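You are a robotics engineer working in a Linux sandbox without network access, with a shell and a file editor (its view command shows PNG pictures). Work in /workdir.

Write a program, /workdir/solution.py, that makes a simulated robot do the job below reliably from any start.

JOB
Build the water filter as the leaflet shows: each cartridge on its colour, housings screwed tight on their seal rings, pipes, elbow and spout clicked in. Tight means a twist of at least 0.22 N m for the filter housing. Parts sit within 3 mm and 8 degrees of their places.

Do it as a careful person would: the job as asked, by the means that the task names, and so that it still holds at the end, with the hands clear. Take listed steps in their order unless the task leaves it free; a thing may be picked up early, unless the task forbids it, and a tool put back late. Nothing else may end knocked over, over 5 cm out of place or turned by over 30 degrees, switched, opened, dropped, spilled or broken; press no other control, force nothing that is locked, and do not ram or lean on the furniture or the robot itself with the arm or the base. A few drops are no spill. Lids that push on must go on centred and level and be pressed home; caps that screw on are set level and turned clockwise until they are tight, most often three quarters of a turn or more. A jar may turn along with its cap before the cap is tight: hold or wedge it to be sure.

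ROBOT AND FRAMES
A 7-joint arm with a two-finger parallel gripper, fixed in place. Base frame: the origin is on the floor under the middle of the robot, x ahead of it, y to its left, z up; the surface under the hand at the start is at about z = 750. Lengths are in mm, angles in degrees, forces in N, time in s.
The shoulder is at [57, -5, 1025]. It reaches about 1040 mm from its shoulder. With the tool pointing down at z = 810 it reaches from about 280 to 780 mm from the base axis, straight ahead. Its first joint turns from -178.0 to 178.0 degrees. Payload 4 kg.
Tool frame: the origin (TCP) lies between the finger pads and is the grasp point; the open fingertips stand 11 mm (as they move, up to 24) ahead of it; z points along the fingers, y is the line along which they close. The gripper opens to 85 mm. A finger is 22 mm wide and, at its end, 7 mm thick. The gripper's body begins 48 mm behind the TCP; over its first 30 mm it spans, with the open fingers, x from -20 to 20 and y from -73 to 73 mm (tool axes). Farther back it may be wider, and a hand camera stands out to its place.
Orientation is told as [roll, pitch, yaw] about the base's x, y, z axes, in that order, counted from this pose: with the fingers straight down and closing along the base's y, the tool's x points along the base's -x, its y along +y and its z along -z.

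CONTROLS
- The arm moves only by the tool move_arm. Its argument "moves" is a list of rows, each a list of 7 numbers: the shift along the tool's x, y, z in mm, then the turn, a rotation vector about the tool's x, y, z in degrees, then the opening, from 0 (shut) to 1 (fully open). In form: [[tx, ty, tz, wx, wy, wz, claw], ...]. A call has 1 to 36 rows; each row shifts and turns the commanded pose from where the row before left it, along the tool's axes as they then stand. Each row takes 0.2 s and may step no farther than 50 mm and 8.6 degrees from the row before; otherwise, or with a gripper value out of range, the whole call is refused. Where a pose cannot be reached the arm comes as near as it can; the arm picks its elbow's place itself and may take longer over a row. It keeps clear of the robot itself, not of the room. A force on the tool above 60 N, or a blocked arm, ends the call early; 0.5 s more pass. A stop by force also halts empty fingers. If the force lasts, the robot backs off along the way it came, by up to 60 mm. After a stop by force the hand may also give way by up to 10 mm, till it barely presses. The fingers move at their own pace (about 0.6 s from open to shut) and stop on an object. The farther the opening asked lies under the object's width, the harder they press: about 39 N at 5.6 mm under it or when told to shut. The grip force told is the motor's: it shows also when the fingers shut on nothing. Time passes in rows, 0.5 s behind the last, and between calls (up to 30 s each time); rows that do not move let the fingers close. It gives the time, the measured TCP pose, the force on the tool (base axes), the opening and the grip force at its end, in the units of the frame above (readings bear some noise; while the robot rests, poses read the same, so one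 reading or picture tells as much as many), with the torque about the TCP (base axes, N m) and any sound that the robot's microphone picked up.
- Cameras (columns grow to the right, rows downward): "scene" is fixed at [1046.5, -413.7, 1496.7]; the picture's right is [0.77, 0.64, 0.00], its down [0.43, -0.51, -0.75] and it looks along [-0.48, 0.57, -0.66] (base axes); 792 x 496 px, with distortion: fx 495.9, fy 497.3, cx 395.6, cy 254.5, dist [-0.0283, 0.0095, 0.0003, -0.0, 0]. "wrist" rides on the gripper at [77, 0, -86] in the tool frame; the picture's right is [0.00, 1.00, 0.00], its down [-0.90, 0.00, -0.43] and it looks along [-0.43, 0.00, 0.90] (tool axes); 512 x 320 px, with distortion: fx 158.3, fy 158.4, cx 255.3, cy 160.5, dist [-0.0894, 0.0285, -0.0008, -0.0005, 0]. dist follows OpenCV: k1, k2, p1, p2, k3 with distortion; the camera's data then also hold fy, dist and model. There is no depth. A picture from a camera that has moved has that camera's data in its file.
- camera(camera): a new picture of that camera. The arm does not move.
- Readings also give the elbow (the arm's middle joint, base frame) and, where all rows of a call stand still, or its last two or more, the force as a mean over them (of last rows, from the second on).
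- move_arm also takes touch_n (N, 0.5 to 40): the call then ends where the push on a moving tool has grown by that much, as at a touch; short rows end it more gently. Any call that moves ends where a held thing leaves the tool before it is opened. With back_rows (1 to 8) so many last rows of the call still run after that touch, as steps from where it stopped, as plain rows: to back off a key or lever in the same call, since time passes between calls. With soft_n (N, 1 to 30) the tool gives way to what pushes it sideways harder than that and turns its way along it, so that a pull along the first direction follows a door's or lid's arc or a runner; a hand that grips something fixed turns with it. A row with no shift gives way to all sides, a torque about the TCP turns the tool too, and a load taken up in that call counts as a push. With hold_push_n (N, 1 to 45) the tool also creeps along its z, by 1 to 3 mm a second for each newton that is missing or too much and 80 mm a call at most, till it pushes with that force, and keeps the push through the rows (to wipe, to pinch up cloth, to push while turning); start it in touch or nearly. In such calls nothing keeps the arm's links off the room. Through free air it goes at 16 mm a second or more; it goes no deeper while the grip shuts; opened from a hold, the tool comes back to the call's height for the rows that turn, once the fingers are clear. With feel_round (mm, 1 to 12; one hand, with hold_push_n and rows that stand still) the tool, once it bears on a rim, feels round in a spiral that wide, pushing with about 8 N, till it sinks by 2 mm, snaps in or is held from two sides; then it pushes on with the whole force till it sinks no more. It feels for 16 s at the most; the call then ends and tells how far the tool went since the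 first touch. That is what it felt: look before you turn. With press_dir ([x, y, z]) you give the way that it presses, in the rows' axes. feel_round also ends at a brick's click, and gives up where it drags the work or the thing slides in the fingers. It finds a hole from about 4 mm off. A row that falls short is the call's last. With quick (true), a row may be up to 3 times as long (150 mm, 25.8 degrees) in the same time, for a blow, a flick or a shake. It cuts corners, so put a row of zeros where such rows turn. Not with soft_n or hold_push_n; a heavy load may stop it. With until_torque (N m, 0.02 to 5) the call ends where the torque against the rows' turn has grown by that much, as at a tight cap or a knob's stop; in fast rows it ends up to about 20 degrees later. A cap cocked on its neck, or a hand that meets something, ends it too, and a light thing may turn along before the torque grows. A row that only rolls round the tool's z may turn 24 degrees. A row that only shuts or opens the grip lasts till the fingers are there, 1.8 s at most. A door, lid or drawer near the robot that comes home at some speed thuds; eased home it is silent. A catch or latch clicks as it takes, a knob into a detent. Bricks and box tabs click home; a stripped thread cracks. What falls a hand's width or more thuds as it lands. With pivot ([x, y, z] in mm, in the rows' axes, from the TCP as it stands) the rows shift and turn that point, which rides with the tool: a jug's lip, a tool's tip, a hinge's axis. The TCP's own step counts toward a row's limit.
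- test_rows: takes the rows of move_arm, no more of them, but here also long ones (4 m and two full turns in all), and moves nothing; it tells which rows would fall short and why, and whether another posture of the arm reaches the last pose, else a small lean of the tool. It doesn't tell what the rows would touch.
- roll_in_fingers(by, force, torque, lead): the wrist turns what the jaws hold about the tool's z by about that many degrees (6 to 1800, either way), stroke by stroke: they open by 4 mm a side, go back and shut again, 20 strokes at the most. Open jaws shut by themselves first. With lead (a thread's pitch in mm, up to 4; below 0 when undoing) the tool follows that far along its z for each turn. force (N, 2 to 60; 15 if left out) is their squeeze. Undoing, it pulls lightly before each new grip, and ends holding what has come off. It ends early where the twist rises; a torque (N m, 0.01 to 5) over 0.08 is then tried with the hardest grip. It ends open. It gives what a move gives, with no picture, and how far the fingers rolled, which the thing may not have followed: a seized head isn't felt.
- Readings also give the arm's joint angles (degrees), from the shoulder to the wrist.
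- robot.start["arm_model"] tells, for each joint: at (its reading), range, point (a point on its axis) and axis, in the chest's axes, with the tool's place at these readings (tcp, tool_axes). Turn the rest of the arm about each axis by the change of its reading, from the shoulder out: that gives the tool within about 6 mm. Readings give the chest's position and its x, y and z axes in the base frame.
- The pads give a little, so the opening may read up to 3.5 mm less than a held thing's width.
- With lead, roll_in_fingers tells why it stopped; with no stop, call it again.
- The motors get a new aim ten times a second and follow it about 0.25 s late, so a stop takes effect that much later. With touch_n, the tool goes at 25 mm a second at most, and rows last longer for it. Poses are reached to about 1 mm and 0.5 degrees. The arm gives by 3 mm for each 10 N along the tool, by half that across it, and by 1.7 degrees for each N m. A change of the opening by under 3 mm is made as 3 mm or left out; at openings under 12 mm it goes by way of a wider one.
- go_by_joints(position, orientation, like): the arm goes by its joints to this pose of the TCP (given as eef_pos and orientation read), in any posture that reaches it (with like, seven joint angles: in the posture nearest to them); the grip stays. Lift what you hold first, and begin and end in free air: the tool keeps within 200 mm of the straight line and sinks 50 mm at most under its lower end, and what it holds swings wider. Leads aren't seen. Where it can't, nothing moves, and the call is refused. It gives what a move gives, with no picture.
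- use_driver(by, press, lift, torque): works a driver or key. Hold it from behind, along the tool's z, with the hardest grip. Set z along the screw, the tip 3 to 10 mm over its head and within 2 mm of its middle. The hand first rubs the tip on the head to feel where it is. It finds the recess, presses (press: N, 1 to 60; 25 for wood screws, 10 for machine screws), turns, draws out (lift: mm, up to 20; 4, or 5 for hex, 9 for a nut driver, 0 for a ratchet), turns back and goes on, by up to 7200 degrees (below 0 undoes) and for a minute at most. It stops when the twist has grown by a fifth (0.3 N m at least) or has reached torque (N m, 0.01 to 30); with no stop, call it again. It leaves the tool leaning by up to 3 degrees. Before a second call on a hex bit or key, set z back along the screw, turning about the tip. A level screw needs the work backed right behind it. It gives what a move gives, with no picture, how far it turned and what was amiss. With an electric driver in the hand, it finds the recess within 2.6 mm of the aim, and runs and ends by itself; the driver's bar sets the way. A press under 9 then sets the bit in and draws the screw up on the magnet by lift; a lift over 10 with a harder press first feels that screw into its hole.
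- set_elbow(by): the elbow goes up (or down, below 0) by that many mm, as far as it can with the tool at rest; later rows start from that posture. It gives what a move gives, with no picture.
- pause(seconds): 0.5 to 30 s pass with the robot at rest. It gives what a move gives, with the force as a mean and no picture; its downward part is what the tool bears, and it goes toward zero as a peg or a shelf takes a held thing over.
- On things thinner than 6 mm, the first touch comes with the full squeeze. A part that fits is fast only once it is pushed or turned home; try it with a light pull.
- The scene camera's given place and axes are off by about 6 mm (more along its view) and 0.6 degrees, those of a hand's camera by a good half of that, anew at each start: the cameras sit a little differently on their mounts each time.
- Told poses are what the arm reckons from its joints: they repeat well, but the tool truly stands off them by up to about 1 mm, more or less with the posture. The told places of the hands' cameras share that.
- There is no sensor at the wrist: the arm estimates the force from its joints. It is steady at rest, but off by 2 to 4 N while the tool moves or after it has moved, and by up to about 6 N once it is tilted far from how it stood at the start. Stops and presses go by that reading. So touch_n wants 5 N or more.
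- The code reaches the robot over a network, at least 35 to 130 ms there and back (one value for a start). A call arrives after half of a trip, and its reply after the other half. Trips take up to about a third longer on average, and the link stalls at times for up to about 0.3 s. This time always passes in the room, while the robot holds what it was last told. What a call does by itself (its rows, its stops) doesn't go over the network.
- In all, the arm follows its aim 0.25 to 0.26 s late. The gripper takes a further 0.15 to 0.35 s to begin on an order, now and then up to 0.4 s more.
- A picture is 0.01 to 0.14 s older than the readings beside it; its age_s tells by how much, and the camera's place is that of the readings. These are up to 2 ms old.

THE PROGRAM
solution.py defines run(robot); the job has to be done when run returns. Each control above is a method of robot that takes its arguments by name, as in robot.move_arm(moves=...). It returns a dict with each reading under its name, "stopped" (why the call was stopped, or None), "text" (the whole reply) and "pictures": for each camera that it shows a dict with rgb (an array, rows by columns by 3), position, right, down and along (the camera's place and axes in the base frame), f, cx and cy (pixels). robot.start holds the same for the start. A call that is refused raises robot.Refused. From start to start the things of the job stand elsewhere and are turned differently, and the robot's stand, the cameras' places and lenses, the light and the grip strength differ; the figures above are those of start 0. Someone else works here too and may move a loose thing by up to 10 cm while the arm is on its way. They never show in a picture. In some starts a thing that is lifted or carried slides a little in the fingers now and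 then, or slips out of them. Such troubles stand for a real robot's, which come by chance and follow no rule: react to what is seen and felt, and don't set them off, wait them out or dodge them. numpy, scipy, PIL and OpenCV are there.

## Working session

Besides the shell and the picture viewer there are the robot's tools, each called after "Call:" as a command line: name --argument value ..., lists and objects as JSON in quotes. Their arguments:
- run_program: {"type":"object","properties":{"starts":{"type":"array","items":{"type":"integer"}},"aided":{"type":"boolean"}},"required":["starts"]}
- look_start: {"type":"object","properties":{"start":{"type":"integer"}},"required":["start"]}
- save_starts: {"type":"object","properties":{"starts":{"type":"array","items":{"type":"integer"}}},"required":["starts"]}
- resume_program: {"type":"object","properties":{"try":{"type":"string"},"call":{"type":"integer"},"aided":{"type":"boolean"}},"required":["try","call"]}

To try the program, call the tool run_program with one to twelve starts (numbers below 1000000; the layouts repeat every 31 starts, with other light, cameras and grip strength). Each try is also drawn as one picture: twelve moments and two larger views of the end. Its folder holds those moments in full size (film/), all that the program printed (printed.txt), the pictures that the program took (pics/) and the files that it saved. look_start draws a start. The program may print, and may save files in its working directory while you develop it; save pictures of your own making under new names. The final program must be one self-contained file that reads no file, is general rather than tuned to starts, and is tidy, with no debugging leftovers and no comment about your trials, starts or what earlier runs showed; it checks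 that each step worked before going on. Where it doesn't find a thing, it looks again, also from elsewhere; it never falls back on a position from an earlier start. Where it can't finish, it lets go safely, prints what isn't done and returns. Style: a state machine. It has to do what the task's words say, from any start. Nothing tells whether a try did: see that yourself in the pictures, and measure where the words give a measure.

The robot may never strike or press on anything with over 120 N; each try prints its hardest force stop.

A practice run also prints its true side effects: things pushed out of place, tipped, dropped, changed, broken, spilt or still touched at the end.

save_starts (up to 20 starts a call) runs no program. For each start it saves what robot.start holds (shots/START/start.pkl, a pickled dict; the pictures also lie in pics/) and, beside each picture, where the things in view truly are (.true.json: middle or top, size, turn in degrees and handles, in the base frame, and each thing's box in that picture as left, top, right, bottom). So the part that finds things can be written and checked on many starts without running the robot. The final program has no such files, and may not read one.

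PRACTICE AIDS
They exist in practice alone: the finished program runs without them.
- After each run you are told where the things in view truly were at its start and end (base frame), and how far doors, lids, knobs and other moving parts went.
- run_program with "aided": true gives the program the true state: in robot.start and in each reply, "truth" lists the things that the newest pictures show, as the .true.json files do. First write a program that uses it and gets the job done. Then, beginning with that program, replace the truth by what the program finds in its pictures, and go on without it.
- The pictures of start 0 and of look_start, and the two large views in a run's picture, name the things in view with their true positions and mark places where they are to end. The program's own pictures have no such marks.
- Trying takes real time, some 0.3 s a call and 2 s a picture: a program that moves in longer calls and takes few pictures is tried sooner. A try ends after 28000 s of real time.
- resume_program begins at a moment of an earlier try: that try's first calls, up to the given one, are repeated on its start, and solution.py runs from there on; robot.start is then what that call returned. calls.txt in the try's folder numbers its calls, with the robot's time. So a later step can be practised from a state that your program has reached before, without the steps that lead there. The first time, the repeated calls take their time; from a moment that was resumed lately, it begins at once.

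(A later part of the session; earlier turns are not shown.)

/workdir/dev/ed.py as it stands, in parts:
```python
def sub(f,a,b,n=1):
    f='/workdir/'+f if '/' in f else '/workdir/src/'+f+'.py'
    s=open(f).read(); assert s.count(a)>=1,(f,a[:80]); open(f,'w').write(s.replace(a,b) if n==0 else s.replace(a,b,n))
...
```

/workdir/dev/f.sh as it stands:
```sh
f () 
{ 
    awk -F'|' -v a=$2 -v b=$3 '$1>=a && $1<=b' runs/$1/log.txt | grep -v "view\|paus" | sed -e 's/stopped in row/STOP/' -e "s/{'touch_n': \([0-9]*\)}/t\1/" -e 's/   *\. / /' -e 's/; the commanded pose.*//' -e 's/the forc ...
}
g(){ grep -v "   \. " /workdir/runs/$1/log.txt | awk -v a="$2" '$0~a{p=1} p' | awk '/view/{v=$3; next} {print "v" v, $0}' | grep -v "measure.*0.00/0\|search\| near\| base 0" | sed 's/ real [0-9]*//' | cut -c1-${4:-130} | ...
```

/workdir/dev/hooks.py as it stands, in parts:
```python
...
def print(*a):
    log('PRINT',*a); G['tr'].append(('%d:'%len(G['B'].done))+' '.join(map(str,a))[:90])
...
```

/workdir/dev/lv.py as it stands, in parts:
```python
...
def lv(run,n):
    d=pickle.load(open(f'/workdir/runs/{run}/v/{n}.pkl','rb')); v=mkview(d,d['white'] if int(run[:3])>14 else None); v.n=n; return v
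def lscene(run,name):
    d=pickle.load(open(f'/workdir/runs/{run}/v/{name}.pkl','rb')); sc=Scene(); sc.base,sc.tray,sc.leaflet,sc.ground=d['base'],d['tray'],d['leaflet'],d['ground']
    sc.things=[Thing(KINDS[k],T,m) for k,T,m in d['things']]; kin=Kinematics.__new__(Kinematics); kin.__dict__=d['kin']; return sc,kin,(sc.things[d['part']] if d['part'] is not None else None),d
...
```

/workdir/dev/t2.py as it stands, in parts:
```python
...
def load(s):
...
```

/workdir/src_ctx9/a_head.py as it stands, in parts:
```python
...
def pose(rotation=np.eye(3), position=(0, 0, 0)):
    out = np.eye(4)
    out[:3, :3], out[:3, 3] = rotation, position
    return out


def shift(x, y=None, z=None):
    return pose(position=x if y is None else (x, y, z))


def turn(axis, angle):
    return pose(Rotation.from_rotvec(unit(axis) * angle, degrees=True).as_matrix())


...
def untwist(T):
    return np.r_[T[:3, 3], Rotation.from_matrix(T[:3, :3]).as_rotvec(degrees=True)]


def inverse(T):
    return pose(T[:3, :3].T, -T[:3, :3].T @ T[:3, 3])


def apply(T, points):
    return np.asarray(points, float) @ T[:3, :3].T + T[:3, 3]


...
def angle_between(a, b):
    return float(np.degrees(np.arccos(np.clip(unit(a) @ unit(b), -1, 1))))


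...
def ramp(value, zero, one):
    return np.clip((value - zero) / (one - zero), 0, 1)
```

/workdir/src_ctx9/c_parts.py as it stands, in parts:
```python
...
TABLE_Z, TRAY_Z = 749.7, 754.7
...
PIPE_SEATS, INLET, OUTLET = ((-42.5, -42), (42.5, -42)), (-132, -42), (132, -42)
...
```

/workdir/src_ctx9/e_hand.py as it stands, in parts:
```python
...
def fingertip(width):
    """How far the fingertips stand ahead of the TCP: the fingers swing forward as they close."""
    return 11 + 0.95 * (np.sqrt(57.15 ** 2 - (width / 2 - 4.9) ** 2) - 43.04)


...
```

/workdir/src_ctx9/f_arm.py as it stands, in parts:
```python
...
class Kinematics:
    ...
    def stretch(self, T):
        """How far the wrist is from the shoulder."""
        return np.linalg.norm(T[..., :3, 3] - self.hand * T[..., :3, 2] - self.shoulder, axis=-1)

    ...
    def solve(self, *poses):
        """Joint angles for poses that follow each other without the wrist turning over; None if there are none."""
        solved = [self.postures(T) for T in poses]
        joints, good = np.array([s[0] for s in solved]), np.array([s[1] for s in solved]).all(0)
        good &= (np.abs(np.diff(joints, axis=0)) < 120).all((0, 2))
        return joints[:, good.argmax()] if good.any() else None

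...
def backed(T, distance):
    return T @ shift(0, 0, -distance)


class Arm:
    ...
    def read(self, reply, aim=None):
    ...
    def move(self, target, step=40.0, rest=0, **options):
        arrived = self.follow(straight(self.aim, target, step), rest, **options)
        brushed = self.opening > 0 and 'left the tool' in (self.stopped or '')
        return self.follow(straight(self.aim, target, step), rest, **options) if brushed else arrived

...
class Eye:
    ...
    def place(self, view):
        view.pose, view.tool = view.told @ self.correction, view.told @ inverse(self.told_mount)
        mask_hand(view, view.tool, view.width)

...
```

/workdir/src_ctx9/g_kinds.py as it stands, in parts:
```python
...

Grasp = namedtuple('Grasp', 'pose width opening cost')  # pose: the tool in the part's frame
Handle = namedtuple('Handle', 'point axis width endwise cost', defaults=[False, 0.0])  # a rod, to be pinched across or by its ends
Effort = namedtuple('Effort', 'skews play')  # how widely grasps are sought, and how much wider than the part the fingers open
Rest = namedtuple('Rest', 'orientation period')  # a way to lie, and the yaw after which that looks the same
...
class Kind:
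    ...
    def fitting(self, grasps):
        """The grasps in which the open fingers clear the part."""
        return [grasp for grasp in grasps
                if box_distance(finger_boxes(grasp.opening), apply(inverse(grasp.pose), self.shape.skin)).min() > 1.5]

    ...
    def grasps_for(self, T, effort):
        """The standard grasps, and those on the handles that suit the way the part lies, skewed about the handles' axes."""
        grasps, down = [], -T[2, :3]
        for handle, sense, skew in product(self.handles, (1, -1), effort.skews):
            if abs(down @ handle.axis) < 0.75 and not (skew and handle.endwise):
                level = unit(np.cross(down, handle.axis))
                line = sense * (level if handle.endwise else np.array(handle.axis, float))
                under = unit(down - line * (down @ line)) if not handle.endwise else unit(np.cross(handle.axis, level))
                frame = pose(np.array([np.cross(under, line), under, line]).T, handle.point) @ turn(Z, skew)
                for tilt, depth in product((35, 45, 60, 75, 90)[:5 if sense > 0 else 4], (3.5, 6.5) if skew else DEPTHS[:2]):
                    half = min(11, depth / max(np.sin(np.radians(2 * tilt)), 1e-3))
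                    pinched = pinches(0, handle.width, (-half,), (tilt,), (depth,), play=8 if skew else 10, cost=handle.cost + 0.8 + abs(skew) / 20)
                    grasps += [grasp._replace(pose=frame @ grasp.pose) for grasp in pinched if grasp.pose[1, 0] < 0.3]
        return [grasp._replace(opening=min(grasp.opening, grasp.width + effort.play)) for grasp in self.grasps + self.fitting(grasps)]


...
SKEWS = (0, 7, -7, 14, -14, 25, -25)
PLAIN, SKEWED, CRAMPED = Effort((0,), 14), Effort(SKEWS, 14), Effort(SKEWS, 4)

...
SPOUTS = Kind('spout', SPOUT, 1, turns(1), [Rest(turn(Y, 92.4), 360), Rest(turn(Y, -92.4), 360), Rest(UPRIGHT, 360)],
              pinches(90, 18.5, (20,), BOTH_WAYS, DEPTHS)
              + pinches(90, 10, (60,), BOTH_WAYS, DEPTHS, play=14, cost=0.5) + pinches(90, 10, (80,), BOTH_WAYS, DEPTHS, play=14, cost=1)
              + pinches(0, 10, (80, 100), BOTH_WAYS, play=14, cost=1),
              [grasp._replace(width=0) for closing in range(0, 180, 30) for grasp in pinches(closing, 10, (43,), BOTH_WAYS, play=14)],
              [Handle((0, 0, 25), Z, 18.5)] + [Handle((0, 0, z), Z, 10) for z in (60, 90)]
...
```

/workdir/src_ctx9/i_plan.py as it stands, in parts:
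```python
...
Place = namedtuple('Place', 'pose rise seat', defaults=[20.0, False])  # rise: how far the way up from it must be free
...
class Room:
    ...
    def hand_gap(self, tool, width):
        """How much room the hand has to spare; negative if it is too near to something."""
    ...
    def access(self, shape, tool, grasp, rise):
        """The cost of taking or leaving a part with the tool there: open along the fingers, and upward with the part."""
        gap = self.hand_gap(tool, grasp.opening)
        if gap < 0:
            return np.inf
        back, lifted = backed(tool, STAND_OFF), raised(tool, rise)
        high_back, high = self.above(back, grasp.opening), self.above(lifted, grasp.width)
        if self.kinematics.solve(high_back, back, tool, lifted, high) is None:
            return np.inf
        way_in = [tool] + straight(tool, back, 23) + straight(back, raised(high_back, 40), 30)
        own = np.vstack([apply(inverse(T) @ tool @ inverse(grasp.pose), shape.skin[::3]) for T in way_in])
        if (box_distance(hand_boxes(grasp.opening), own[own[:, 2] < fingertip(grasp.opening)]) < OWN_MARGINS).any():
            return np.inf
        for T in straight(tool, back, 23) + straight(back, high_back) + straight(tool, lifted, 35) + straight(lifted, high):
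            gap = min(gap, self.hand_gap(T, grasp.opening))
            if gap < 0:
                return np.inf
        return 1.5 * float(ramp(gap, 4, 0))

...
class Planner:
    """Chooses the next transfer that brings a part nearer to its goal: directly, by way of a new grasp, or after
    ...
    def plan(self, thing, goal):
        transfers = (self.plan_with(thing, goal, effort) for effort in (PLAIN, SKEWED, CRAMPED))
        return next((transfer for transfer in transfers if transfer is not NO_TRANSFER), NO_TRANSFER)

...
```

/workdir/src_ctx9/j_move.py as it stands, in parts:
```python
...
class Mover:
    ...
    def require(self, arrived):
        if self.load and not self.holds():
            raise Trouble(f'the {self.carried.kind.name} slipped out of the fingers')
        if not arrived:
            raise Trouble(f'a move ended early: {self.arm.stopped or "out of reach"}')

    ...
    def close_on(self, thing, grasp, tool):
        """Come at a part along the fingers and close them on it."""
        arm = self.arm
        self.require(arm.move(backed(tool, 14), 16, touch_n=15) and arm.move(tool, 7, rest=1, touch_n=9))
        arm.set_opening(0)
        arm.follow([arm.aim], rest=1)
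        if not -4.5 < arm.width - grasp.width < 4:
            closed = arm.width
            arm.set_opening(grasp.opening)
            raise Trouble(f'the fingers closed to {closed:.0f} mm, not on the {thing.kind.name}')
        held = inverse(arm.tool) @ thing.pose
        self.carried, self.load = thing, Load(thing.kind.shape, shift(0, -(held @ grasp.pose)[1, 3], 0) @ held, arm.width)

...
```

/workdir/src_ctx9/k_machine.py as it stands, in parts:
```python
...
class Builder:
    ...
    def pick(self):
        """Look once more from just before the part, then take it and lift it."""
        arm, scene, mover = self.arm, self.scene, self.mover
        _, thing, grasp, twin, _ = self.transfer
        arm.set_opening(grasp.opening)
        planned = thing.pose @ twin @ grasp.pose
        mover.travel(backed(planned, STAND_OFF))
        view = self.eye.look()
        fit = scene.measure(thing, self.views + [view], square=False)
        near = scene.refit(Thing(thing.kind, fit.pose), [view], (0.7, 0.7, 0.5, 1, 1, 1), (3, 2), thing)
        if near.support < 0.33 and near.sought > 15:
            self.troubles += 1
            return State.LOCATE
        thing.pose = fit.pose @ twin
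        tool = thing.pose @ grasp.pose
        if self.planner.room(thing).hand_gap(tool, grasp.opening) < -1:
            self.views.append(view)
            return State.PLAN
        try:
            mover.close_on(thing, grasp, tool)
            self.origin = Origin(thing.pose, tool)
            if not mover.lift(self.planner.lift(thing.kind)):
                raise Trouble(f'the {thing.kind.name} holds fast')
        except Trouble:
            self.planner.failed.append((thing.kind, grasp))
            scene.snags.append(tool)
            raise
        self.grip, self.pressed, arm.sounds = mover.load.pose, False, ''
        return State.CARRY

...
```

```bash
cd /workdir; cat src/f_arm.py; cat dev/v2.py dev/mk.sh dev/t2.py
```

```text
# ---------------------------------------------------------------------------------------------- the arm

POINTING_DOWN = np.diag([-1.0, 1.0, -1.0])
ROWS_PER_CALL = 36
SWIVELS = np.array([0, 15, -15, 30, -30, 45, -45, 60, -60])


class Trouble(Exception):
    """A step did not go as planned; the state machine decides what to do next."""


def spin(axis, angles):
    """Rotation matrices about one coordinate axis."""
    angles = np.radians(np.atleast_1d(angles))
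    i, j = (axis + 1) % 3, (axis + 2) % 3
    out = np.zeros((len(angles), 3, 3))
    out[:, axis, axis] = 1
    out[:, i, i] = out[:, j, j] = np.cos(angles)
    out[:, j, i], out[:, i, j] = np.sin(angles), -np.sin(angles)
    return out


class Kinematics:
    """The arm as a ball-jointed shoulder, an elbow and a ball-jointed wrist; good to about 2 degrees."""

    def __init__(self, start):
        model = start['arm_model']
        points = np.array(model['point'])
        self.shoulder = np.array(start['chest position']) + [*points[0, :2], points[1, 2]]
        self.upper, self.fore, self.hand = np.linalg.norm(np.diff([*points[1::2], model['tcp']], axis=0), axis=1)
        self.low, self.high = np.array(model['range']).T
        self.span = self.upper + self.fore - 8

    def stretch(self, T):
        """How far the wrist is from the shoulder."""
        return np.linalg.norm(T[..., :3, 3] - self.hand * T[..., :3, 2] - self.shoulder, axis=-1)

    def within_reach(self, T):
        """The pose, drawn in level toward the robot as far as the arm's length and its wrist's range demand."""
        wrist = T[:3, 3] - self.hand * T[:3, 2] - self.shoulder
        allowed = np.sqrt(max((self.span - 5) ** 2 - wrist[2] ** 2, 0))
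        inward = -heading(bearing(wrist))
        drawn = [shift((max(0.0, np.hypot(*wrist[:2]) - allowed) + more) * inward) @ T for more in range(0, 180, 30)]
        return next((each for each in drawn if self.postures(each)[1].any()), drawn[0])

    def postures(self, T):
        """Joint angles for a pose, one row for each swivel of the elbow; and which rows are within range."""
        distance = self.stretch(T)
        if not 250 < distance < self.span:
            return np.zeros((len(SWIVELS), 7)), np.zeros(len(SWIVELS), bool)
        wrist = T[:3, 3] - self.hand * T[:3, 2] - self.shoulder
        line = wrist / distance
        up = unit(Z - line * line[2])
        along = (self.upper ** 2 - self.fore ** 2 + distance ** 2) / (2 * distance)
        swivel = np.radians(SWIVELS)[:, None]
        elbow = along * line + np.sqrt(self.upper ** 2 - along ** 2) * (np.cos(swivel) * up + np.sin(swivel) * np.cross(line, up))
        frame, joints = np.tile(np.eye(3), (len(SWIVELS), 1, 1)), []
        for link, sense in ((elbow / self.upper, 1), ((wrist - elbow) / self.fore, -1), (T[:3, 2] + 0 * elbow, -1)):
            local = np.einsum('nji,nj->ni', frame, link)
            swing, bend = np.degrees(np.arctan2(local[:, 1], local[:, 0])), np.degrees(np.arccos(np.clip(local[:, 2], -1, 1)))
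            joints += [sense * swing, bend]
            frame = frame @ spin(2, swing) @ spin(1, bend)
        local = T[:3, 0] @ frame
        joints = np.c_[np.transpose(joints), wrap(180 - np.degrees(np.arctan2(local[:, 1], local[:, 0])))]
        margin = np.array([10, 4, 25, 4, 25, 4, 15])
        return joints, ((joints > self.low + margin) & (joints < self.high - margin)).all(1) & (joints[:, 5] > 15)

    def solve(self, *poses):
        """Joint angles for poses that follow each other without the wrist turning over; None if there are none."""
        solved = [self.postures(T) for T in poses]
        joints, good = np.array([s[0] for s in solved]), np.array([s[1] for s in solved]).all(0)
        good &= (np.abs(np.diff(joints, axis=0)) < 120).all((0, 2))
        return joints[:, good.argmax()] if good.any() else None

    def forward(self, joints):
        """The tool's poses for rows of joint angles."""
        q = np.atleast_2d(joints).T
        upper = spin(2, q[0]) @ spin(1, q[1])
        fore = upper @ spin(2, -q[2]) @ spin(1, q[3])
        out = np.tile(np.eye(4), (q.shape[1], 1, 1))
        out[:, :3, :3] = fore @ spin(2, -q[4]) @ spin(1, q[5]) @ spin(2, 180 - q[6])
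        out[:, :3, 3] = self.shoulder + self.upper * upper[..., 2] + self.fore * fore[..., 2] + self.hand * out[:, :3, 2]
        return out


def straight(start, end, step=40.0, angle=7.5):
    """Evenly spaced poses after `start` up to `end`."""
    change = untwist(inverse(start) @ end)
    count = int(max(1, np.ceil(np.linalg.norm(change[:3]) / step), np.ceil(np.linalg.norm(change[3:]) / angle)))
    return [start @ twist(change * k / count) for k in range(1, count + 1)]


def pointing(position, azimuth, lean=0.0):
    """The tool pointing down with its camera toward a bearing, and with its fingers leaning that way."""
    return shift(position) @ turn(Z, azimuth + 180) @ pose(POINTING_DOWN) @ turn(Y, lean)


def raised(T, height):
    return shift(0, 0, height) @ T


def backed(T, distance):
    return T @ shift(0, 0, -distance)


class Arm:
    """Moves the tool through poses and keeps the latest readings.

    `tool` is the measured pose and `aim` the commanded one. At rest in free air the aim is set to the measured pose,
    so that the next move makes up for the arm's standing error.
    """

    GIVE, BEND = 0.12, 0.2  # mm for each newton: to yield to a force from the side; that the arm bends outward under a push

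    def __init__(self, robot):
        self.robot = robot
        self.kinematics = Kinematics(robot.start)
        self.sounds, self.opening, self.borne = '', FULL_WIDTH, 0.0
        self.read(robot.start)

    def read(self, reply, aim=None):
        rotation = Rotation.from_euler('xyz', reply['orientation'], degrees=True).as_matrix()
        self.tool = pose(rotation @ POINTING_DOWN, reply['eef_pos'])
        self.joints = np.array(reply['joint angles'], float)
        self.force = np.array(reply.get('mean force', reply['wrist_force']), float)
        self.torque = np.array(reply['wrist_torque'], float)
        self.width, self.stopped = reply['grip_width'], reply['stopped']
        self.aim = self.tool if aim is None or self.stopped else aim
        self.sounds += str(reply.get('heard', ''))

    def follow(self, poses, rest=0, **options):
        """Pass through the poses and stand still for some rows; tells whether the tool got there unhindered."""
        angle = 25.0 if options.get('quick') else 8.4
        poses = [T for a, b in zip([self.aim, *poses], poses) for T in straight(a, b, 48, angle)] + poses[-1:] * rest
        while poses:
            chunk, poses = poses[:ROWS_PER_CALL], poses[ROWS_PER_CALL:]
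            rows = [[*untwist(inverse(a) @ b).tolist(), self.opening / FULL_WIDTH] for a, b in zip([self.aim, *chunk], chunk)]
            self.read(self.robot.move_arm(moves=rows, **options), chunk[-1])
            miss = untwist(inverse(chunk[-1]) @ self.tool)
            if self.stopped or np.linalg.norm(miss[:3]) > 10 or np.linalg.norm(miss[3:]) > 4:
                self.aim = self.aim if np.linalg.norm(self.force) > 10 else self.tool
                return False
        return True

    def move(self, target, step=40.0, rest=0, **options):
        arrived = self.follow(straight(self.aim, target, step), rest, **options)
        brushed = self.opening > 0 and 'left the tool' in (self.stopped or '')
        return self.follow(straight(self.aim, target, step), rest, **options) if brushed else arrived

    def rise(self, height, **options):
        return self.move(raised(self.aim, height), **options)

    def set_opening(self, width):
        self.opening = float(np.clip(width, 0, FULL_WIDTH))
        self.follow([self.aim])

    def settle(self):
        """Come to rest in free air; returns the force that is read there."""
        self.read(self.robot.pause(seconds=0.5))
        self.borne = 0.0
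        return self.force

    def step_under(self, load, height, push):
        """Step up or down, yield to the load's sideways part, and make up for the arm's bending under a push."""
        aside = self.GIVE * load * [1, 1, 0] * (abs(load[2]) > 2.5) + self.BEND * (self.borne - push) * heading(bearing(self.tool[:3, 3]))
        self.borne = push
        self.move(shift(aside + height * Z) @ self.aim, 4, rest=2)

    def unload(self, free):
        """Yield until the tool hardly presses or pulls."""
        for _ in range(4):
            load = self.force - free
            if abs(load[2]) < 3:
                return
            self.step_under(load, 0.5 * (load[2] - 1), 0.0)

    def sink(self, goal, free, firmest, until):
        """Go down in short steps until the tool is so far above the goal or pushes that hard."""
        heard = len(self.sounds)
        for _ in range(24):
            load = self.force - free
            if self.tool[2, 3] - goal[2, 3] < until or load[2] > firmest or 'snap' in self.sounds[heard:]:
                break
            self.step_under(load, -3, load[2] + 2 if load[2] > 2.5 else 0.0)
        return self.tool[2, 3] - goal[2, 3] < until

    def rock(self, pivot, radius):
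        """Circle round and twist a little, to ease what the tool holds into an opening."""
        circle = [about(pivot, shift(radius * heading(angle)) @ turn(Z, 1.5 * heading(2 * angle)[1])) for angle in range(0, 721, 60)]
        self.follow([T @ self.aim for T in circle] + [self.aim], rest=2)

    def go_by_joints(self, target, joints):
        angles = Rotation.from_matrix(target[:3, :3] @ POINTING_DOWN).as_euler('xyz', degrees=True)
        try:
            self.read(self.robot.go_by_joints(position=target[:3, 3].tolist(), orientation=angles.tolist(), like=joints.tolist()))
        except self.robot.Refused:
            return False
        return not self.stopped


class Eye:
    """The hand camera, with the correction of its mount."""

    def __init__(self, arm):
        self.arm = arm
        self.whites = []
        self.told_mount = inverse(arm.tool) @ View(arm.robot.start['pictures']['wrist'], self.whites).told
        self.correction = np.eye(4)

    @property
    def mount(self):
        return self.told_mount @ self.correction

    def look(self):
        self.arm.settle()
        view = View(self.arm.robot.camera(camera='wrist')['pictures']['wrist'], self.whites)
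        view.width = self.arm.width
        self.place(view)
        return view

    def place(self, view):
        view.pose, view.tool = view.told @ self.correction, view.told @ inverse(self.told_mount)
        mask_hand(view, view.tool, view.width)

    def calibrate(self, views, base):
        """Find the mount's correction and the base's pose together, from views of the base from several sides."""
        slack = np.r_[20, 20, 0.1, 0.05, 0.05, 5, 5, 5, 8, 0.6, 0.6, 0.6, np.tile([0.3] * 3 + [0.04] * 3, len(views))]
        state = np.zeros(len(slack))

        def cameras(state):
            return [view.told @ twist(state[6:12]) @ twist(own) for view, own in zip(views, state[12:].reshape(-1, 6))]

        for reach in (9, 7, 5, 4, 3, 2, 2):
            for view, camera in zip(views, cameras(state)):
                view.pose = camera
            found = [find_edges(view, BASE, base @ twist(state), reach) for view in views]

            def errors(state):
                return np.concatenate([softened(edge_errors(edges, base @ twist(state), camera), reach / 4) * np.sqrt(edges.weights) * 2
                                       for edges, camera in zip(found, cameras(state))] + [state / slack])

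            state = least_squares(errors, state, max_nfev=5, x_scale=slack).x
        self.correction = twist(state[6:12])
        for view in views:
            self.place(view)
        return base @ twist(state)


wrap_(Builder,'tighten',lambda s,r:log(' tight',r))
def hook(s):
    if G['t']>3200: return True
G['hook']=hook
#!/bin/bash
cd /workdir; cat src/[a-z]_*.py dev/hooks.py "$@" > solution.py; python3 -m py_compile solution.py
exec(open('/workdir/dev/survey.py').read().split("if __name")[0])
import os
def load(s):
    if isinstance(s,str):
        d=pickle.load(open(s,'rb')); sc=Scene(); sc.base,sc.tray,sc.leaflet,sc.ground=d['base'],d['tray'],d['leaflet'],d['ground']; sc.things=[Thing(KINDS[k],T,m) for k,T,m in d['things']]
        return sc
    if not os.path.exists(f'dev/sc{s}.pkl'):
        d=pickle.load(open(f'dev/scene{s}.pkl','rb')); sc=Scene(); sc.base,sc.tray,sc.leaflet=d['base'],d['tray'],d['leaflet']; sc.things=[Thing(KINDS[k],T) for k,T in d['things']]
        V,B=survey(s); sc.map_ground(V[1:])
        for t in sc.things: t.pose=sc.measure(t,V[1:]).pose
        pickle.dump(dict(base=sc.base,tray=sc.tray,leaflet=sc.leaflet,ground=sc.ground,things=[(KINDS.index(t.kind),t.pose,t.mounted) for t in sc.things]),open(f'dev/sc{s}.pkl','wb'))
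    return load(f'dev/sc{s}.pkl')
def simulate(sc,kin,name,only=None):
    P=Planner(sc,kin); o=name+' '; t0=time.time()
    steps=[(PIPES,a,PLUGGED) for a in PIPE_SEATS]+[(ELBOWS,INLET,PLUGGED)]+[(RINGS,a,SLIPPED_ON) for a in NECKS]+[(k,a,LOWERED_IN) for k,a in zip(CARTRIDGES,NECKS)]+[(HOUSINGS,a,SCREWED_ON) for a in NECKS]+[(SPOUTS,OUTLET,PLUGGED)]
    for kind,at,S in steps:
        goal=Place(sc.base@shift(*at,S.release),S.rise,True); home=sc.base@shift(*at,S.home)
        th=min(sc.loose(kind),key=P.ease)
        for n in range(7):
            if only and kind not in only: break
            t1=time.time(); tr=P.plan(th,goal); dt=time.time()-t1
            if not np.isfinite(tr.cost): o+=kind.name[:3]+':NONE '; break
            a=tr.thing.pose@tr.twin@tr.grasp.pose; b=tr.place.pose@tr.grasp.pose
            o+='%s%s(%.1f w%d %d>%d%s) '%(tr.thing.kind.name[:3],'' if tr.place.seat else '-park',tr.cost,tr.grasp.width,angle_between(a[:3,2],-Z),angle_between(b[:3,2],-Z),' t%d'%dt if dt>8 else '') if tr.cost>2.5 or not tr.place.seat or n else ''
            tr.thing.pose=tr.place.pose
            if not tr.place.seat: tr.thing.pose=tr.thing.kind.lying(tr.thing.pose,sc.floor(tr.thing.middle)); continue
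            for k in range(5):
                yaw=untwist(inverse(home)@th.pose)[5]
                if not kind.swivels or abs(yaw)<3: break
                try: t1=time.time(); _,g,tools=P.swivel(th,-yaw); o+='t%d:'%(time.time()-t1)
                except Trouble: o+='NOSWIVEL '; break
                th.pose=tools[-1]@inverse(g.pose); o+='sw%d(w%d l%d) '%(yaw,g.width,angle_between(tools[0][:3,2],-Z))
            break
        if kind.pushes:
            try: P.push(th,home,kind.twins)
            except Trouble: o+='NOPUSH:%s '%kind.name
        th.mounted=True; th.pose=home
    print(o,'t%.0f'%(time.time()-t0),flush=True)
if __name__=='__main__':
  for s in [int(a) for a in sys.argv[1:]] or LAY:
    simulate(load(s),Kinematics(pickle.load(open(f'shots/{s}/start.pkl','rb'))),'L%d'%s)
```

```bash
cd /workdir; cat dev/lv.py; cat > /tmp/t.py <<'EOF'
exec(open('/workdir/dev/lv.py').read().split("if __name__")[0])
run='023_start125'
sc,kin,part,d=lscene(run,'plan138'); sc.tray=shift(552.2,356.7,TRAY_Z)@turn(Z,-47)
P=Planner(sc,kin); t0=time.time()
print(untwist(inverse(sc.tray)@part.pose).round(1), apply(inverse(sc.tray)@part.pose,[(0,0,0),(0,0,42),(0,0,120),(0,-28,139),(0,-50.5,111)]).round(1))
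room=P.room(part)
grasps=part.kind.grasps_for(part.pose,CRAMPED)
rows=[]
for g in grasps:
    tool=part.pose@g.pose
    lean=angle_between(tool[:3,2],-Z)
    if lean>70: continue
    ok=kin.solve(tool) is not None
    gap=room.hand_gap(tool,g.opening)
    acc=room.access(part.kind.shape,tool,g,40.) if ok and gap>0 else None
    rows.append((gap,ok,acc,lean,g.width,g.opening,apply(g.pose,(0,0,fingertip(g.width))).round(),kin.stretch(tool)))
print(len(rows),sum(r[1] for r in rows))
for r in sorted([r for r in rows if r[1]],key=lambda r:-r[0])[:25]: print([np.round(x,1) if x is not None else None for x in r])
EOF
python3 /tmp/t.py
```

```text
exec(open('/workdir/dev/lib.py').read())
def lv(run,n):
    d=pickle.load(open(f'/workdir/runs/{run}/v/{n}.pkl','rb')); v=mkview(d,d['white'] if int(run[:3])>14 else None); v.n=n; return v
def lscene(run,name):
    d=pickle.load(open(f'/workdir/runs/{run}/v/{name}.pkl','rb')); sc=Scene(); sc.base,sc.tray,sc.leaflet,sc.ground=d['base'],d['tray'],d['leaflet'],d['ground']
    sc.things=[Thing(KINDS[k],T,m) for k,T,m in d['things']]; kin=Kinematics.__new__(Kinematics); kin.__dict__=d['kin']; return sc,kin,(sc.things[d['part']] if d['part'] is not None else None),d
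if __name__=='__main__' and len(sys.argv)>2 and sys.argv[1].isdigit():
    # lv.py cols run:n[:half[:x,y,z]] ...   crop round the step's part with its believed pose
    ims=[]
    for a in sys.argv[2:]:
        r,n,*k=a.split(':'); v=lv(r,n); d=v.d
        if k and k[0]=='f': im=cv2.convertScaleAbs(v.rgb[:,:,::-1],alpha=1.3)
        else:
            if 'load' in d: sh,T=KINDS[d['load'][0]].shape,v.tool@d['load'][1]
            else: kk,T=d['things'][d['part'] or 0]; sh=KINDS[kk].shape
            c=apply(T,sh.middle) if len(k)<2 else np.array(k[1].split(','),float)
            im=overlay(v,[(sh,T)] if len(k)<2 else [],c,float(k[0]) if k else sh.reach*1.6,n=330,gain=1.2)
        cv2.putText(im,a[4:],(5,15),0,0.45,(0,0,255),1); ims.append(im)
    cv2.imwrite('/workdir/dev/z.png',mont(ims,int(sys.argv[1])))
[228.2 180.7   4.   21.   80.4  -0.1] [[228.2 180.7   4. ]
 [268.5 170.2   9. ]
 [343.5 150.6  18.4]
 [355.7 119.4  13.6]
 [323.9 105.2   4.7]]
1245 178Traceback (most recent call last):
  File "/tmp/t.py", line 18, in <module>
    for r in sorted([r for r in rows if r[1]],key=lambda r:-r[0])[:25]: print([np.round(x,1) if x is not None else None for x in r])
                                                                               ~~~~~~~~^^^^^
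    return _wrapfunc(a, 'round', decimals=decimals, out=out)
    return _wrapit(obj, method, *args, **kwds)
    result = getattr(arr, method)(*args, **kwds)
numpy._core._exceptions._UFuncOutputCastingError: Cannot cast ufunc 'multiply' output from dtype('float64') to dtype('bool') with casting rule 'same_kind'
```

```bash
cd /workdir; sed -i 's/print(\[np.round(x,1) if x is not None else None for x in r\])/print(*[np.round(np.array(x,float),1) for x in r])/' /tmp/t.py; python3 /tmp/t.py; python3 - <<'EOF'
import json
d=json.load(open([f for f in __import__('glob').glob('/workdir/shots/1/*scene*.true.json')+__import__('glob').glob('/workdir/shots/1/pics/*scene*.true.json')][0]))
print([t for t in (d if isinstance(d,list) else d['things']) if 'spout' in str(t)[:60]])
EOF
```

```text
[228.2 180.7   4.   21.   80.4  -0.1] [[228.2 180.7   4. ]
 [268.5 170.2   9. ]
 [343.5 150.6  18.4]
 [355.7 119.4  13.6]
 [323.9 105.2   4.7]]
1245 178
-0.3 1.0 nan 25.9 10.0 14.0 [ 3.  1. 60.] 706.6
-0.3 1.0 nan 25.9 10.0 14.0 [ 3.  1. 60.] 706.6
-0.5 1.0 nan 33.9 17.0 21.0 [  1. -39. 139.] 647.8
-0.5 1.0 nan 33.9 17.0 21.0 [  1. -39. 139.] 647.8
-0.5 1.0 nan 60.8 10.0 14.0 [ -4. -20. 141.] 616.2
-0.7 1.0 nan 46.4 17.0 21.0 [  1. -38. 140.] 620.3
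-0.7 1.0 nan 46.4 17.0 21.0 [  1. -38. 139.] 593.9
-0.9 1.0 nan 32.6 10.0 14.0 [  1. -23. 139.] 726.5
-0.9 1.0 nan 32.6 10.0 14.0 [  1. -23. 139.] 726.5
-1.2 1.0 nan 57.7 16.0 20.0 [ -4. -47. 137.] 649.1
-1.2 1.0 nan 67.3 14.0 18.0 [ -5.  -5. 131.] 631.0
-1.3 1.0 nan 46.5 10.0 14.0 [ -2. -20. 140.] 663.5
-1.3 1.0 nan 50.6 10.0 14.0 [ -2. -20. 140.] 695.8
-1.3 1.0 nan 64.2 14.0 18.0 [ -5.  -3. 133.] 722.9
-1.3 1.0 nan 64.2 14.0 18.0 [ -2.  -3. 132.] 723.6
-1.4 1.0 nan 59.8 10.0 14.0 [ -4. -20. 140.] 600.0
-1.4 1.0 nan 59.8 10.0 14.0 [ -1. -20. 139.] 600.9
-1.4 1.0 nan 45.0 10.0 14.0 [ -2. -20. 139.] 645.2
-1.5 1.0 nan 38.5 10.0 14.0 [  3. -27. 140.] 656.9
-1.5 1.0 nan 38.5 10.0 14.0 [  3. -27. 140.] 656.9
-1.6 1.0 nan 60.8 10.0 14.0 [ -1. -20. 139.] 616.9
-1.7 1.0 nan 45.0 10.0 14.0 [  1. -22. 139.] 644.3
-1.8 1.0 nan 30.3 10.0 14.0 [  1. -23. 139.] 708.0
-1.8 1.0 nan 30.3 10.0 14.0 [  1. -23. 139.] 708.0
-2.2 1.0 nan 44.0 10.0 14.0 [ 1.  0. 66.] 714.5
[{'name': 'filter spout', 'centre': [855.0, 238.0, 763.0], 'size': [20.0, 65.0, 144.0], 'yaw': 5.0, 'tilt': 84, 'foot_top_z': [738.0, 788.0], 'box': [510, 379, 552, 456]}]
```

```bash
cd /workdir; . dev/f.sh; g 023_start125 "PLAN|PICK|Trouble|RECOVER|transfer" 200 220 | tail -32
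```

```text
v114 700|958 NEXT_STEP 10 housing
v114 700|958 LOCATE 10 housing
v116 707|965  measure housing 0.98/130 moved [-0.1 0.0 0.0] at [780.5 154.1 818.2] up [0.0, 0.0, 1.0]
v116 707|965 PLAN 10 housing
v116 707|965  plan housing seat yaw 164 cost 0.2 w33 gc0.0 lean 10>10 r 791>723
v116 707|965 PICK 10 housing
v117 712|971  measure housing 1.00/202 moved [0.0 0.1 -0.0] at [780.6 154.2 818.2] up [-0.0, 0.0, 1.0]
v117 717|977 CARRY 10 housing
v118 719|978  inhand 1.00/45    [-0.6 0.2 -0.2 -0.5 -2.1 -0.2]
v118 721|983 SEAT 10 housing
v119 723|984  inhand 1.00/49    [0.1 -0.0 -0.1 0.1 0.1 0.1]
v120 727|989  inhand 0.98/48    [0.2 0.0 -0.2 0.5 0.9 0.4]
v121 730|992  inhand 0.98/49    [0.2 0.1 -0.2 0.3 0.6 0.2]
v121 741|1007 CHECK 10 housing
v123 746|1010  atseat 0.90/141 [0.0 -0.1 9.6 -0.2 -0.1 -0.0]
v123 746|1010 SCREW 10 housing
v123 775|1081  tight True
v125 782|1088  atseat 0.83/169 [-0.1 0.0 0.7 -0.1 -0.2 0.0]
v125 782|1088 NEXT_STEP 11 housing
v125 782|1088 LOCATE 11 housing
v127 789|1097  measure housing 1.00/144 moved [-0.8 -0.5 -0.1] at [902.5 331.7 813.1] up [-0.0, 0.0, 1.0]
v127 789|1097 PLAN 11 housing
v127 789|1097  plan housing seat yaw 164 cost 2.0 w33 gc0.0 lean 38>38 r 949>699
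v127 789|1097 PICK 11 housing
v128 795|1103  measure housing 0.99/226 moved [-0.1 -0.2 0.0] at [902.4 331.5 813.1] up [-0.0, 0.0, 1.0]
v128 800|1109 CARRY 11 housing
v129 802|1110  inhand 1.00/38    [-0.4 0.0 -0.1 -0.2 -1.1 -0.5]
v129 804|1116 SEAT 11 housing
v130 806|1117  inhand 0.99/38    [-0.0 0.0 0.0 -0.0 0.0 -0.0]
v131 810|1122  inhand 1.00/38    [-0.1 0.0 0.1 -0.0 0.0 -0.1]
v132 813|1125  inhand 1.00/38    [-0.1 0.0 0.1 -0.1 -0.1 -0.2]
v132 825|1144 CHECK 11 housing
```

```bash
cd /workdir; python3 - <<'EOF'
exec(open('/workdir/dev/ed.py').read())
import inspect; print(open('/workdir/dev/ed.py').read())
EOF
cat dev/hooks.py; cat dev/f.sh
```

```text
def sub(f,a,b,n=1):
    f='/workdir/'+f if '/' in f else '/workdir/src/'+f+'.py'
    s=open(f).read(); assert s.count(a)>=1,(f,a[:80]); open(f,'w').write(s.replace(a,b) if n==0 else s.replace(a,b,n))
def between(f,a,b,new):
    """replace from marker a up to (not including) marker b"""
    f='/workdir/'+f if '/' in f else '/workdir/src/'+f+'.py'
    s=open(f).read(); i=s.index(a); j=s.index(b,i+1) if b else len(s); open(f,'w').write(s[:i]+new+s[j:])



# ======== development hooks (not part of the final program)
import pickle,time,builtins,os,traceback,functools
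np.set_printoptions(precision=1,suppress=True,linewidth=220)
LOG=open('log.txt','w'); os.makedirs('v',exist_ok=True); G={'n':0,'t':0,'B':None,'tr':[],'t0':time.time()}
START=int(os.getcwd().split('start')[-1].split('_')[0])
def log(*a): builtins.print('%d|%.0f'%(G.get('calls',0),G['t']),*a,file=LOG,flush=True)
def print(*a):
    log('PRINT',*a); G['tr'].append(('%d:'%len(G['B'].done))+' '.join(map(str,a))[:90])
def f1(v): return '['+' '.join('%.1f'%x for x in v)+']'
def dump_scene(name):
    b=G['B']; sc=b.scene
    pickle.dump(dict(base=sc.base,tray=sc.tray,leaflet=sc.leaflet,ground=sc.ground,things=[(KINDS.index(t.kind),t.pose,t.mounted) for t in sc.things],part=sc.things.index(b.part) if b.part in sc.things else None,done=[sc.things.index(t) for _,t in b.done],
        order=[KINDS.index(s.kind) for s in b.steps or []],white=np.median(b.eye.whites,axis=0),correction=b.eye.correction,told_mount=b.eye.told_mount,kin=b.arm.kinematics.__dict__),open(f'v/{name}.pkl','wb'))
class Spy:
    def __init__(s,r): s._r=r
    def __getattr__(s,n):
        f=getattr(s._r,n)
        if n in('start','Refused'): return f
        def g(**k):
            r=f(**k); G['calls']=G.get('calls',0)+1
            if n!='camera':
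                G['t']=r['t']; o={a:b for a,b in k.items() if a not in('moves','position','orientation','like','press_dir','seconds')}
                log('   .',n[:4],len(k.get('moves',[])),o or '','p',f1(r['eef_pos']),'F',f1(r.get('mean force',r['wrist_force'])),'Mz %.2f w %.1f'%(r['wrist_torque'][2],r['grip_width']),r['stopped'] or '',r.get('heard',''),
                    [l for l in r['text'].split('\n') if 'fe' in l or 'short' in l] if 'feel_round' in k or 'short' in r['text'] else '')
            return r
        return g
def wrap_(cls,name,after):
    f=getattr(cls,name)
    @functools.wraps(f)
    def g(s,*a,**k):
        r=f(s,*a,**k); after(s,r,*a,**k); return r
    setattr(cls,name,g)
def saved(s,v):
    G['n']+=1; v.n=G['n']; d={k:getattr(v,k) for k in('told','pose','tool','width','rgb','focus','centre','lens','white')}; b=G['B']
    d['state']=G.get('state'); d['base']=b.scene.base; d['things']=[(KINDS.index(t.kind),t.pose) for t in b.scene.things]; d['part']=b.scene.things.index(b.part) if b.part in b.scene.things else None
    if b.mover.load: d['load']=(KINDS.index(b.mover.carried.kind),b.grip)
    pickle.dump(d,open('v/%d.pkl'%v.n,'wb')); log('  view',v.n)
wrap_(Eye,'look',saved)
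wrap_(Eye,'calibrate',lambda s,r,*a:log(' cal',untwist(s.correction)))
wrap_(Scene,'measure',lambda s,r,t,*a,**k:(t is G['B'].part or r.support<.55 or k) and log(' measure',t.kind.name,'%.2f/%d'%(r.support,r.sought),'moved',f1(apply(r.pose,t.kind.shape.middle)-t.middle),'at',f1(apply(r.pose,t.kind.shape.middle)),'up',np.round(r.pose[2,:3],2).tolist()))
wrap_(Scene,'refit_base',lambda s,r,*a,**k:log(' base %.2f/%d'%(r.support,r.sought),np.round(untwist(inverse(s.base)@r.pose),2).tolist()))
wrap_(Scene,'search',lambda s,r,k,*a,**kw:log(' search',k.name,a[3:],['%.2f'%f.proof+f1(apply(f.pose,k.shape.middle)) for f in sorted(r,key=lambda f:-f.proof)[:4]]))
wrap_(Builder,'seen_at_seat',lambda s,r,*a:log(' atseat %.2f/%d'%(r.support,r.sought),f1(s.offset(a[0],r.pose))))
_refit=Scene.refit
def refit(s,t,views,slack=(3,3,2,6,6,6),*a,**k):
    r=_refit(s,t,views,slack,*a,**k)
    if slack[0]==0.7: log(' near %.2f/%d'%(r.support,r.sought),f1(apply(r.pose,t.kind.shape.middle)-t.middle))
    return r
Scene.refit=refit
_fp=fit_pose
def fit_pose(shape,guess,views,slack,*a,**k):
    r=_fp(shape,guess,views,slack,*a,**k)
    if slack is HELD or slack is HELD_SHINY or slack is SLID or slack is FALLEN: G.setdefault('fits',[]).append((r.support,r.sought))
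    return r
_ex=Builder.examine_load
def ex(s,*a):
    g=s.grip; n0=G['n']; G['fits']=[]; v=_ex(s,*a); P=shift(0,0,fingertip(s.arm.width)-6); F=G['fits']
    log(' inhand %.2f/%d'%F[0],'loose %.2f'%max(F[1:15])[0] if F[1:] else '','again %.2f %.2f'%(F[-2][0],F[-1][0]) if G['n']>n0+1 else '','SLID' if g is not s.grip else '',f1(untwist(inverse(P)@s.mover.load.pose@inverse(g)@P))); return v
Builder.examine_load=ex
def planned(s,tr,*a):
    dump_scene('plan%d'%G['n'])
    if tr.thing is None: return log(' plan NONE')
    A=tr.thing.pose@tr.twin@tr.grasp.pose; B=tr.place.pose@tr.grasp.pose
    log(' plan',tr.thing.kind.name,'seat yaw %d'%wrap(bearing(tr.place.pose[:3,0])-bearing(s.scene.base[:3,0])) if tr.place.seat else 'park','cost %.1f w%d gc%.1f lean %d>%d'%(tr.cost,tr.grasp.width,tr.grasp.cost,angle_between(A[:3,2],-Z),angle_between(B[:3,2],-Z)),'r %d>%d'%(np.hypot(*A[:2,3]),np.hypot(*B[:2,3])))
wrap_(Planner,'plan',planned)
for st in State:
    if hasattr(Builder,st.name.lower()):
        def mk(n,f):
            def g(s):
                G['state']=n; log(n.upper(),len(s.done),s.step.kind.name if s.steps else '','real %d'%(time.time()-G['t0']))
                if n=='next_step':
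                    dump_scene('step%d'%len(s.done))
                    if 'hook' in G and G['hook'](s): return State.END
                return f(s)
            return g
        setattr(Builder,st.name.lower(),mk(st.name.lower(),getattr(Builder,st.name.lower())))
def run(robot):
    b=G['B']=Builder(Spy(robot))
    try: b.run()
    except Exception: log(traceback.format_exc()); builtins.print(traceback.format_exc()[-600:])
    builtins.print('done %d t=%d real=%d'%(len(b.done),G['t'],time.time()-G['t0']),' | '.join(G['tr']))
f () 
{ 
    awk -F'|' -v a=$2 -v b=$3 '$1>=a && $1<=b' runs/$1/log.txt | grep -v "view\|paus" | sed -e 's/stopped in row/STOP/' -e "s/{'touch_n': \([0-9]*\)}/t\1/" -e 's/   *\. / /' -e 's/; the commanded pose.*//' -e 's/the force on the tool changed by as much as was asked/touch/' -e 's/^\([0-9]*\)|[0-9]*/\1/' | cut -c1-${4:-130}
}
g(){ grep -v "   \. " /workdir/runs/$1/log.txt | awk -v a="$2" '$0~a{p=1} p' | awk '/view/{v=$3; next} {print "v" v, $0}' | grep -v "measure.*0.00/0\|search\| near\| base 0" | sed 's/ real [0-9]*//' | cut -c1-${4:-130} | head -${3:-60}; }
```

```bash
cd /workdir; python3 - <<'EOF'
exec(open('/workdir/dev/ed.py').read())
sub('g_kinds',"Grasp = namedtuple('Grasp', 'pose width opening cost')  # pose: the tool in the part's frame",
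"Grasp = namedtuple('Grasp', 'pose width opening cost leeway', defaults=[0.0])  # pose: the tool in the part's frame")
sub('g_kinds',"Effort = namedtuple('Effort', 'skews play')  # how widely grasps are sought, and how much wider than the part the fingers open",
"Effort = namedtuple('Effort', 'skews play leeway')  # how widely grasps are sought, the fingers' play, and the safety margin given up")
sub('g_kinds',"        return [grasp._replace(opening=min(grasp.opening, grasp.width + effort.play)) for grasp in self.grasps + self.fitting(grasps)]",
"        return [grasp._replace(opening=min(grasp.opening, grasp.width + effort.play), leeway=effort.leeway)\n                for grasp in self.grasps + self.fitting(grasps)]")
sub('g_kinds',"PLAIN, SKEWED, CRAMPED = Effort((0,), 14), Effort(SKEWS, 14), Effort(SKEWS, 4)","PLAIN, SKEWED, CRAMPED = Effort((0,), 14, 0.0), Effort(SKEWS, 14, 0.0), Effort(SKEWS, 5, 1.2)")
sub('i_plan',"""        gap = self.hand_gap(tool, grasp.opening)
        if gap < 0:""","""        gap = self.hand_gap(tool, grasp.opening)
        if gap < -grasp.leeway:""")
sub('i_plan',"""            if gap < 0:
                return np.inf
        return 1.5 * float(ramp(gap, 4, 0))""","""            if gap < -grasp.leeway:
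                return np.inf
        return 1.5 * float(ramp(gap, 4, 0)) + 4 * max(-gap, 0.0)""")
sub('k_machine',"hand_gap(tool, grasp.opening) < -1:","hand_gap(tool, grasp.opening) < -1 - grasp.leeway:")
sub('j_move',"""        self.require(arm.move(backed(tool, 14), 16, touch_n=15) and arm.move(tool, 7, rest=1, touch_n=9))
""","""        self.require(arm.move(backed(tool, 14), 16, touch_n=15))
        self.require(arm.move(tool, 7, rest=1, touch_n=9) or np.linalg.norm((arm.tool - tool)[:3, 3]) < 1.5)
""")
EOF
cat > /tmp/t.py <<'EOF'
exec(open('/workdir/dev/lv.py').read().split("if __name__")[0])
run='023_start125'
sc,kin,part,d=lscene(run,'plan138'); sc.tray=shift(552.2,356.7,TRAY_Z)@turn(Z,-47)
P=Planner(sc,kin); t0=time.time()
for k in range(4):
    tr=P.plan(part,Place(sc.base@shift(*OUTLET,38.3),27,True)); g=tr.grasp
    print(tr.cost,g and (g.width,g.opening,apply(g.pose,(0,0,fingertip(g.width))).round(),angle_between((part.pose@g.pose)[:3,2],-Z),tr.place.seat),time.time()-t0)
    if not g: break
    P.failed.append((SPOUTS,g)); sc.snags.append(part.pose@g.pose)
EOF
python3 /tmp/t.py
```

```text
20.33295131130889 (10, 15, array([ 3.,  1., 60.]), 25.8707403421946, False) 25.265371084213257
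23.599054532628834 (10, 15, array([  1., -22., 138.]), 50.568647231004725, False) 50.956172704696655
25.83295131130889 (10, 15, array([ 3.,  1., 60.]), 25.8707403421946, False) 77.04139971733093
29.099054532628834 (10, 15, array([  1., -22., 138.]), 50.568647231004725, False) 104.38053464889526
```

```bash
cd /workdir; (timeout 300 python3 dev/t2.py 5 & timeout 300 python3 dev/t2.py 3; wait) 2>&1 | tail -5; dev/mk.sh dev/v2.py
```

```text
L5 pip-park(9.0 w56 0>0) pip(4.0 w56 59>30) elb-park(9.6 w37 15>10) elb(4.4 w36 59>30)  t49
L3 pip-park(8.3 w37 15>3 t8) pip(3.6 w56 45>44) elb(10.4 w36 36>59 t8) t11:sw-165(w15 l16) spo(6.6 w18 33>59) t4:sw75(w10 l0)  t67
```

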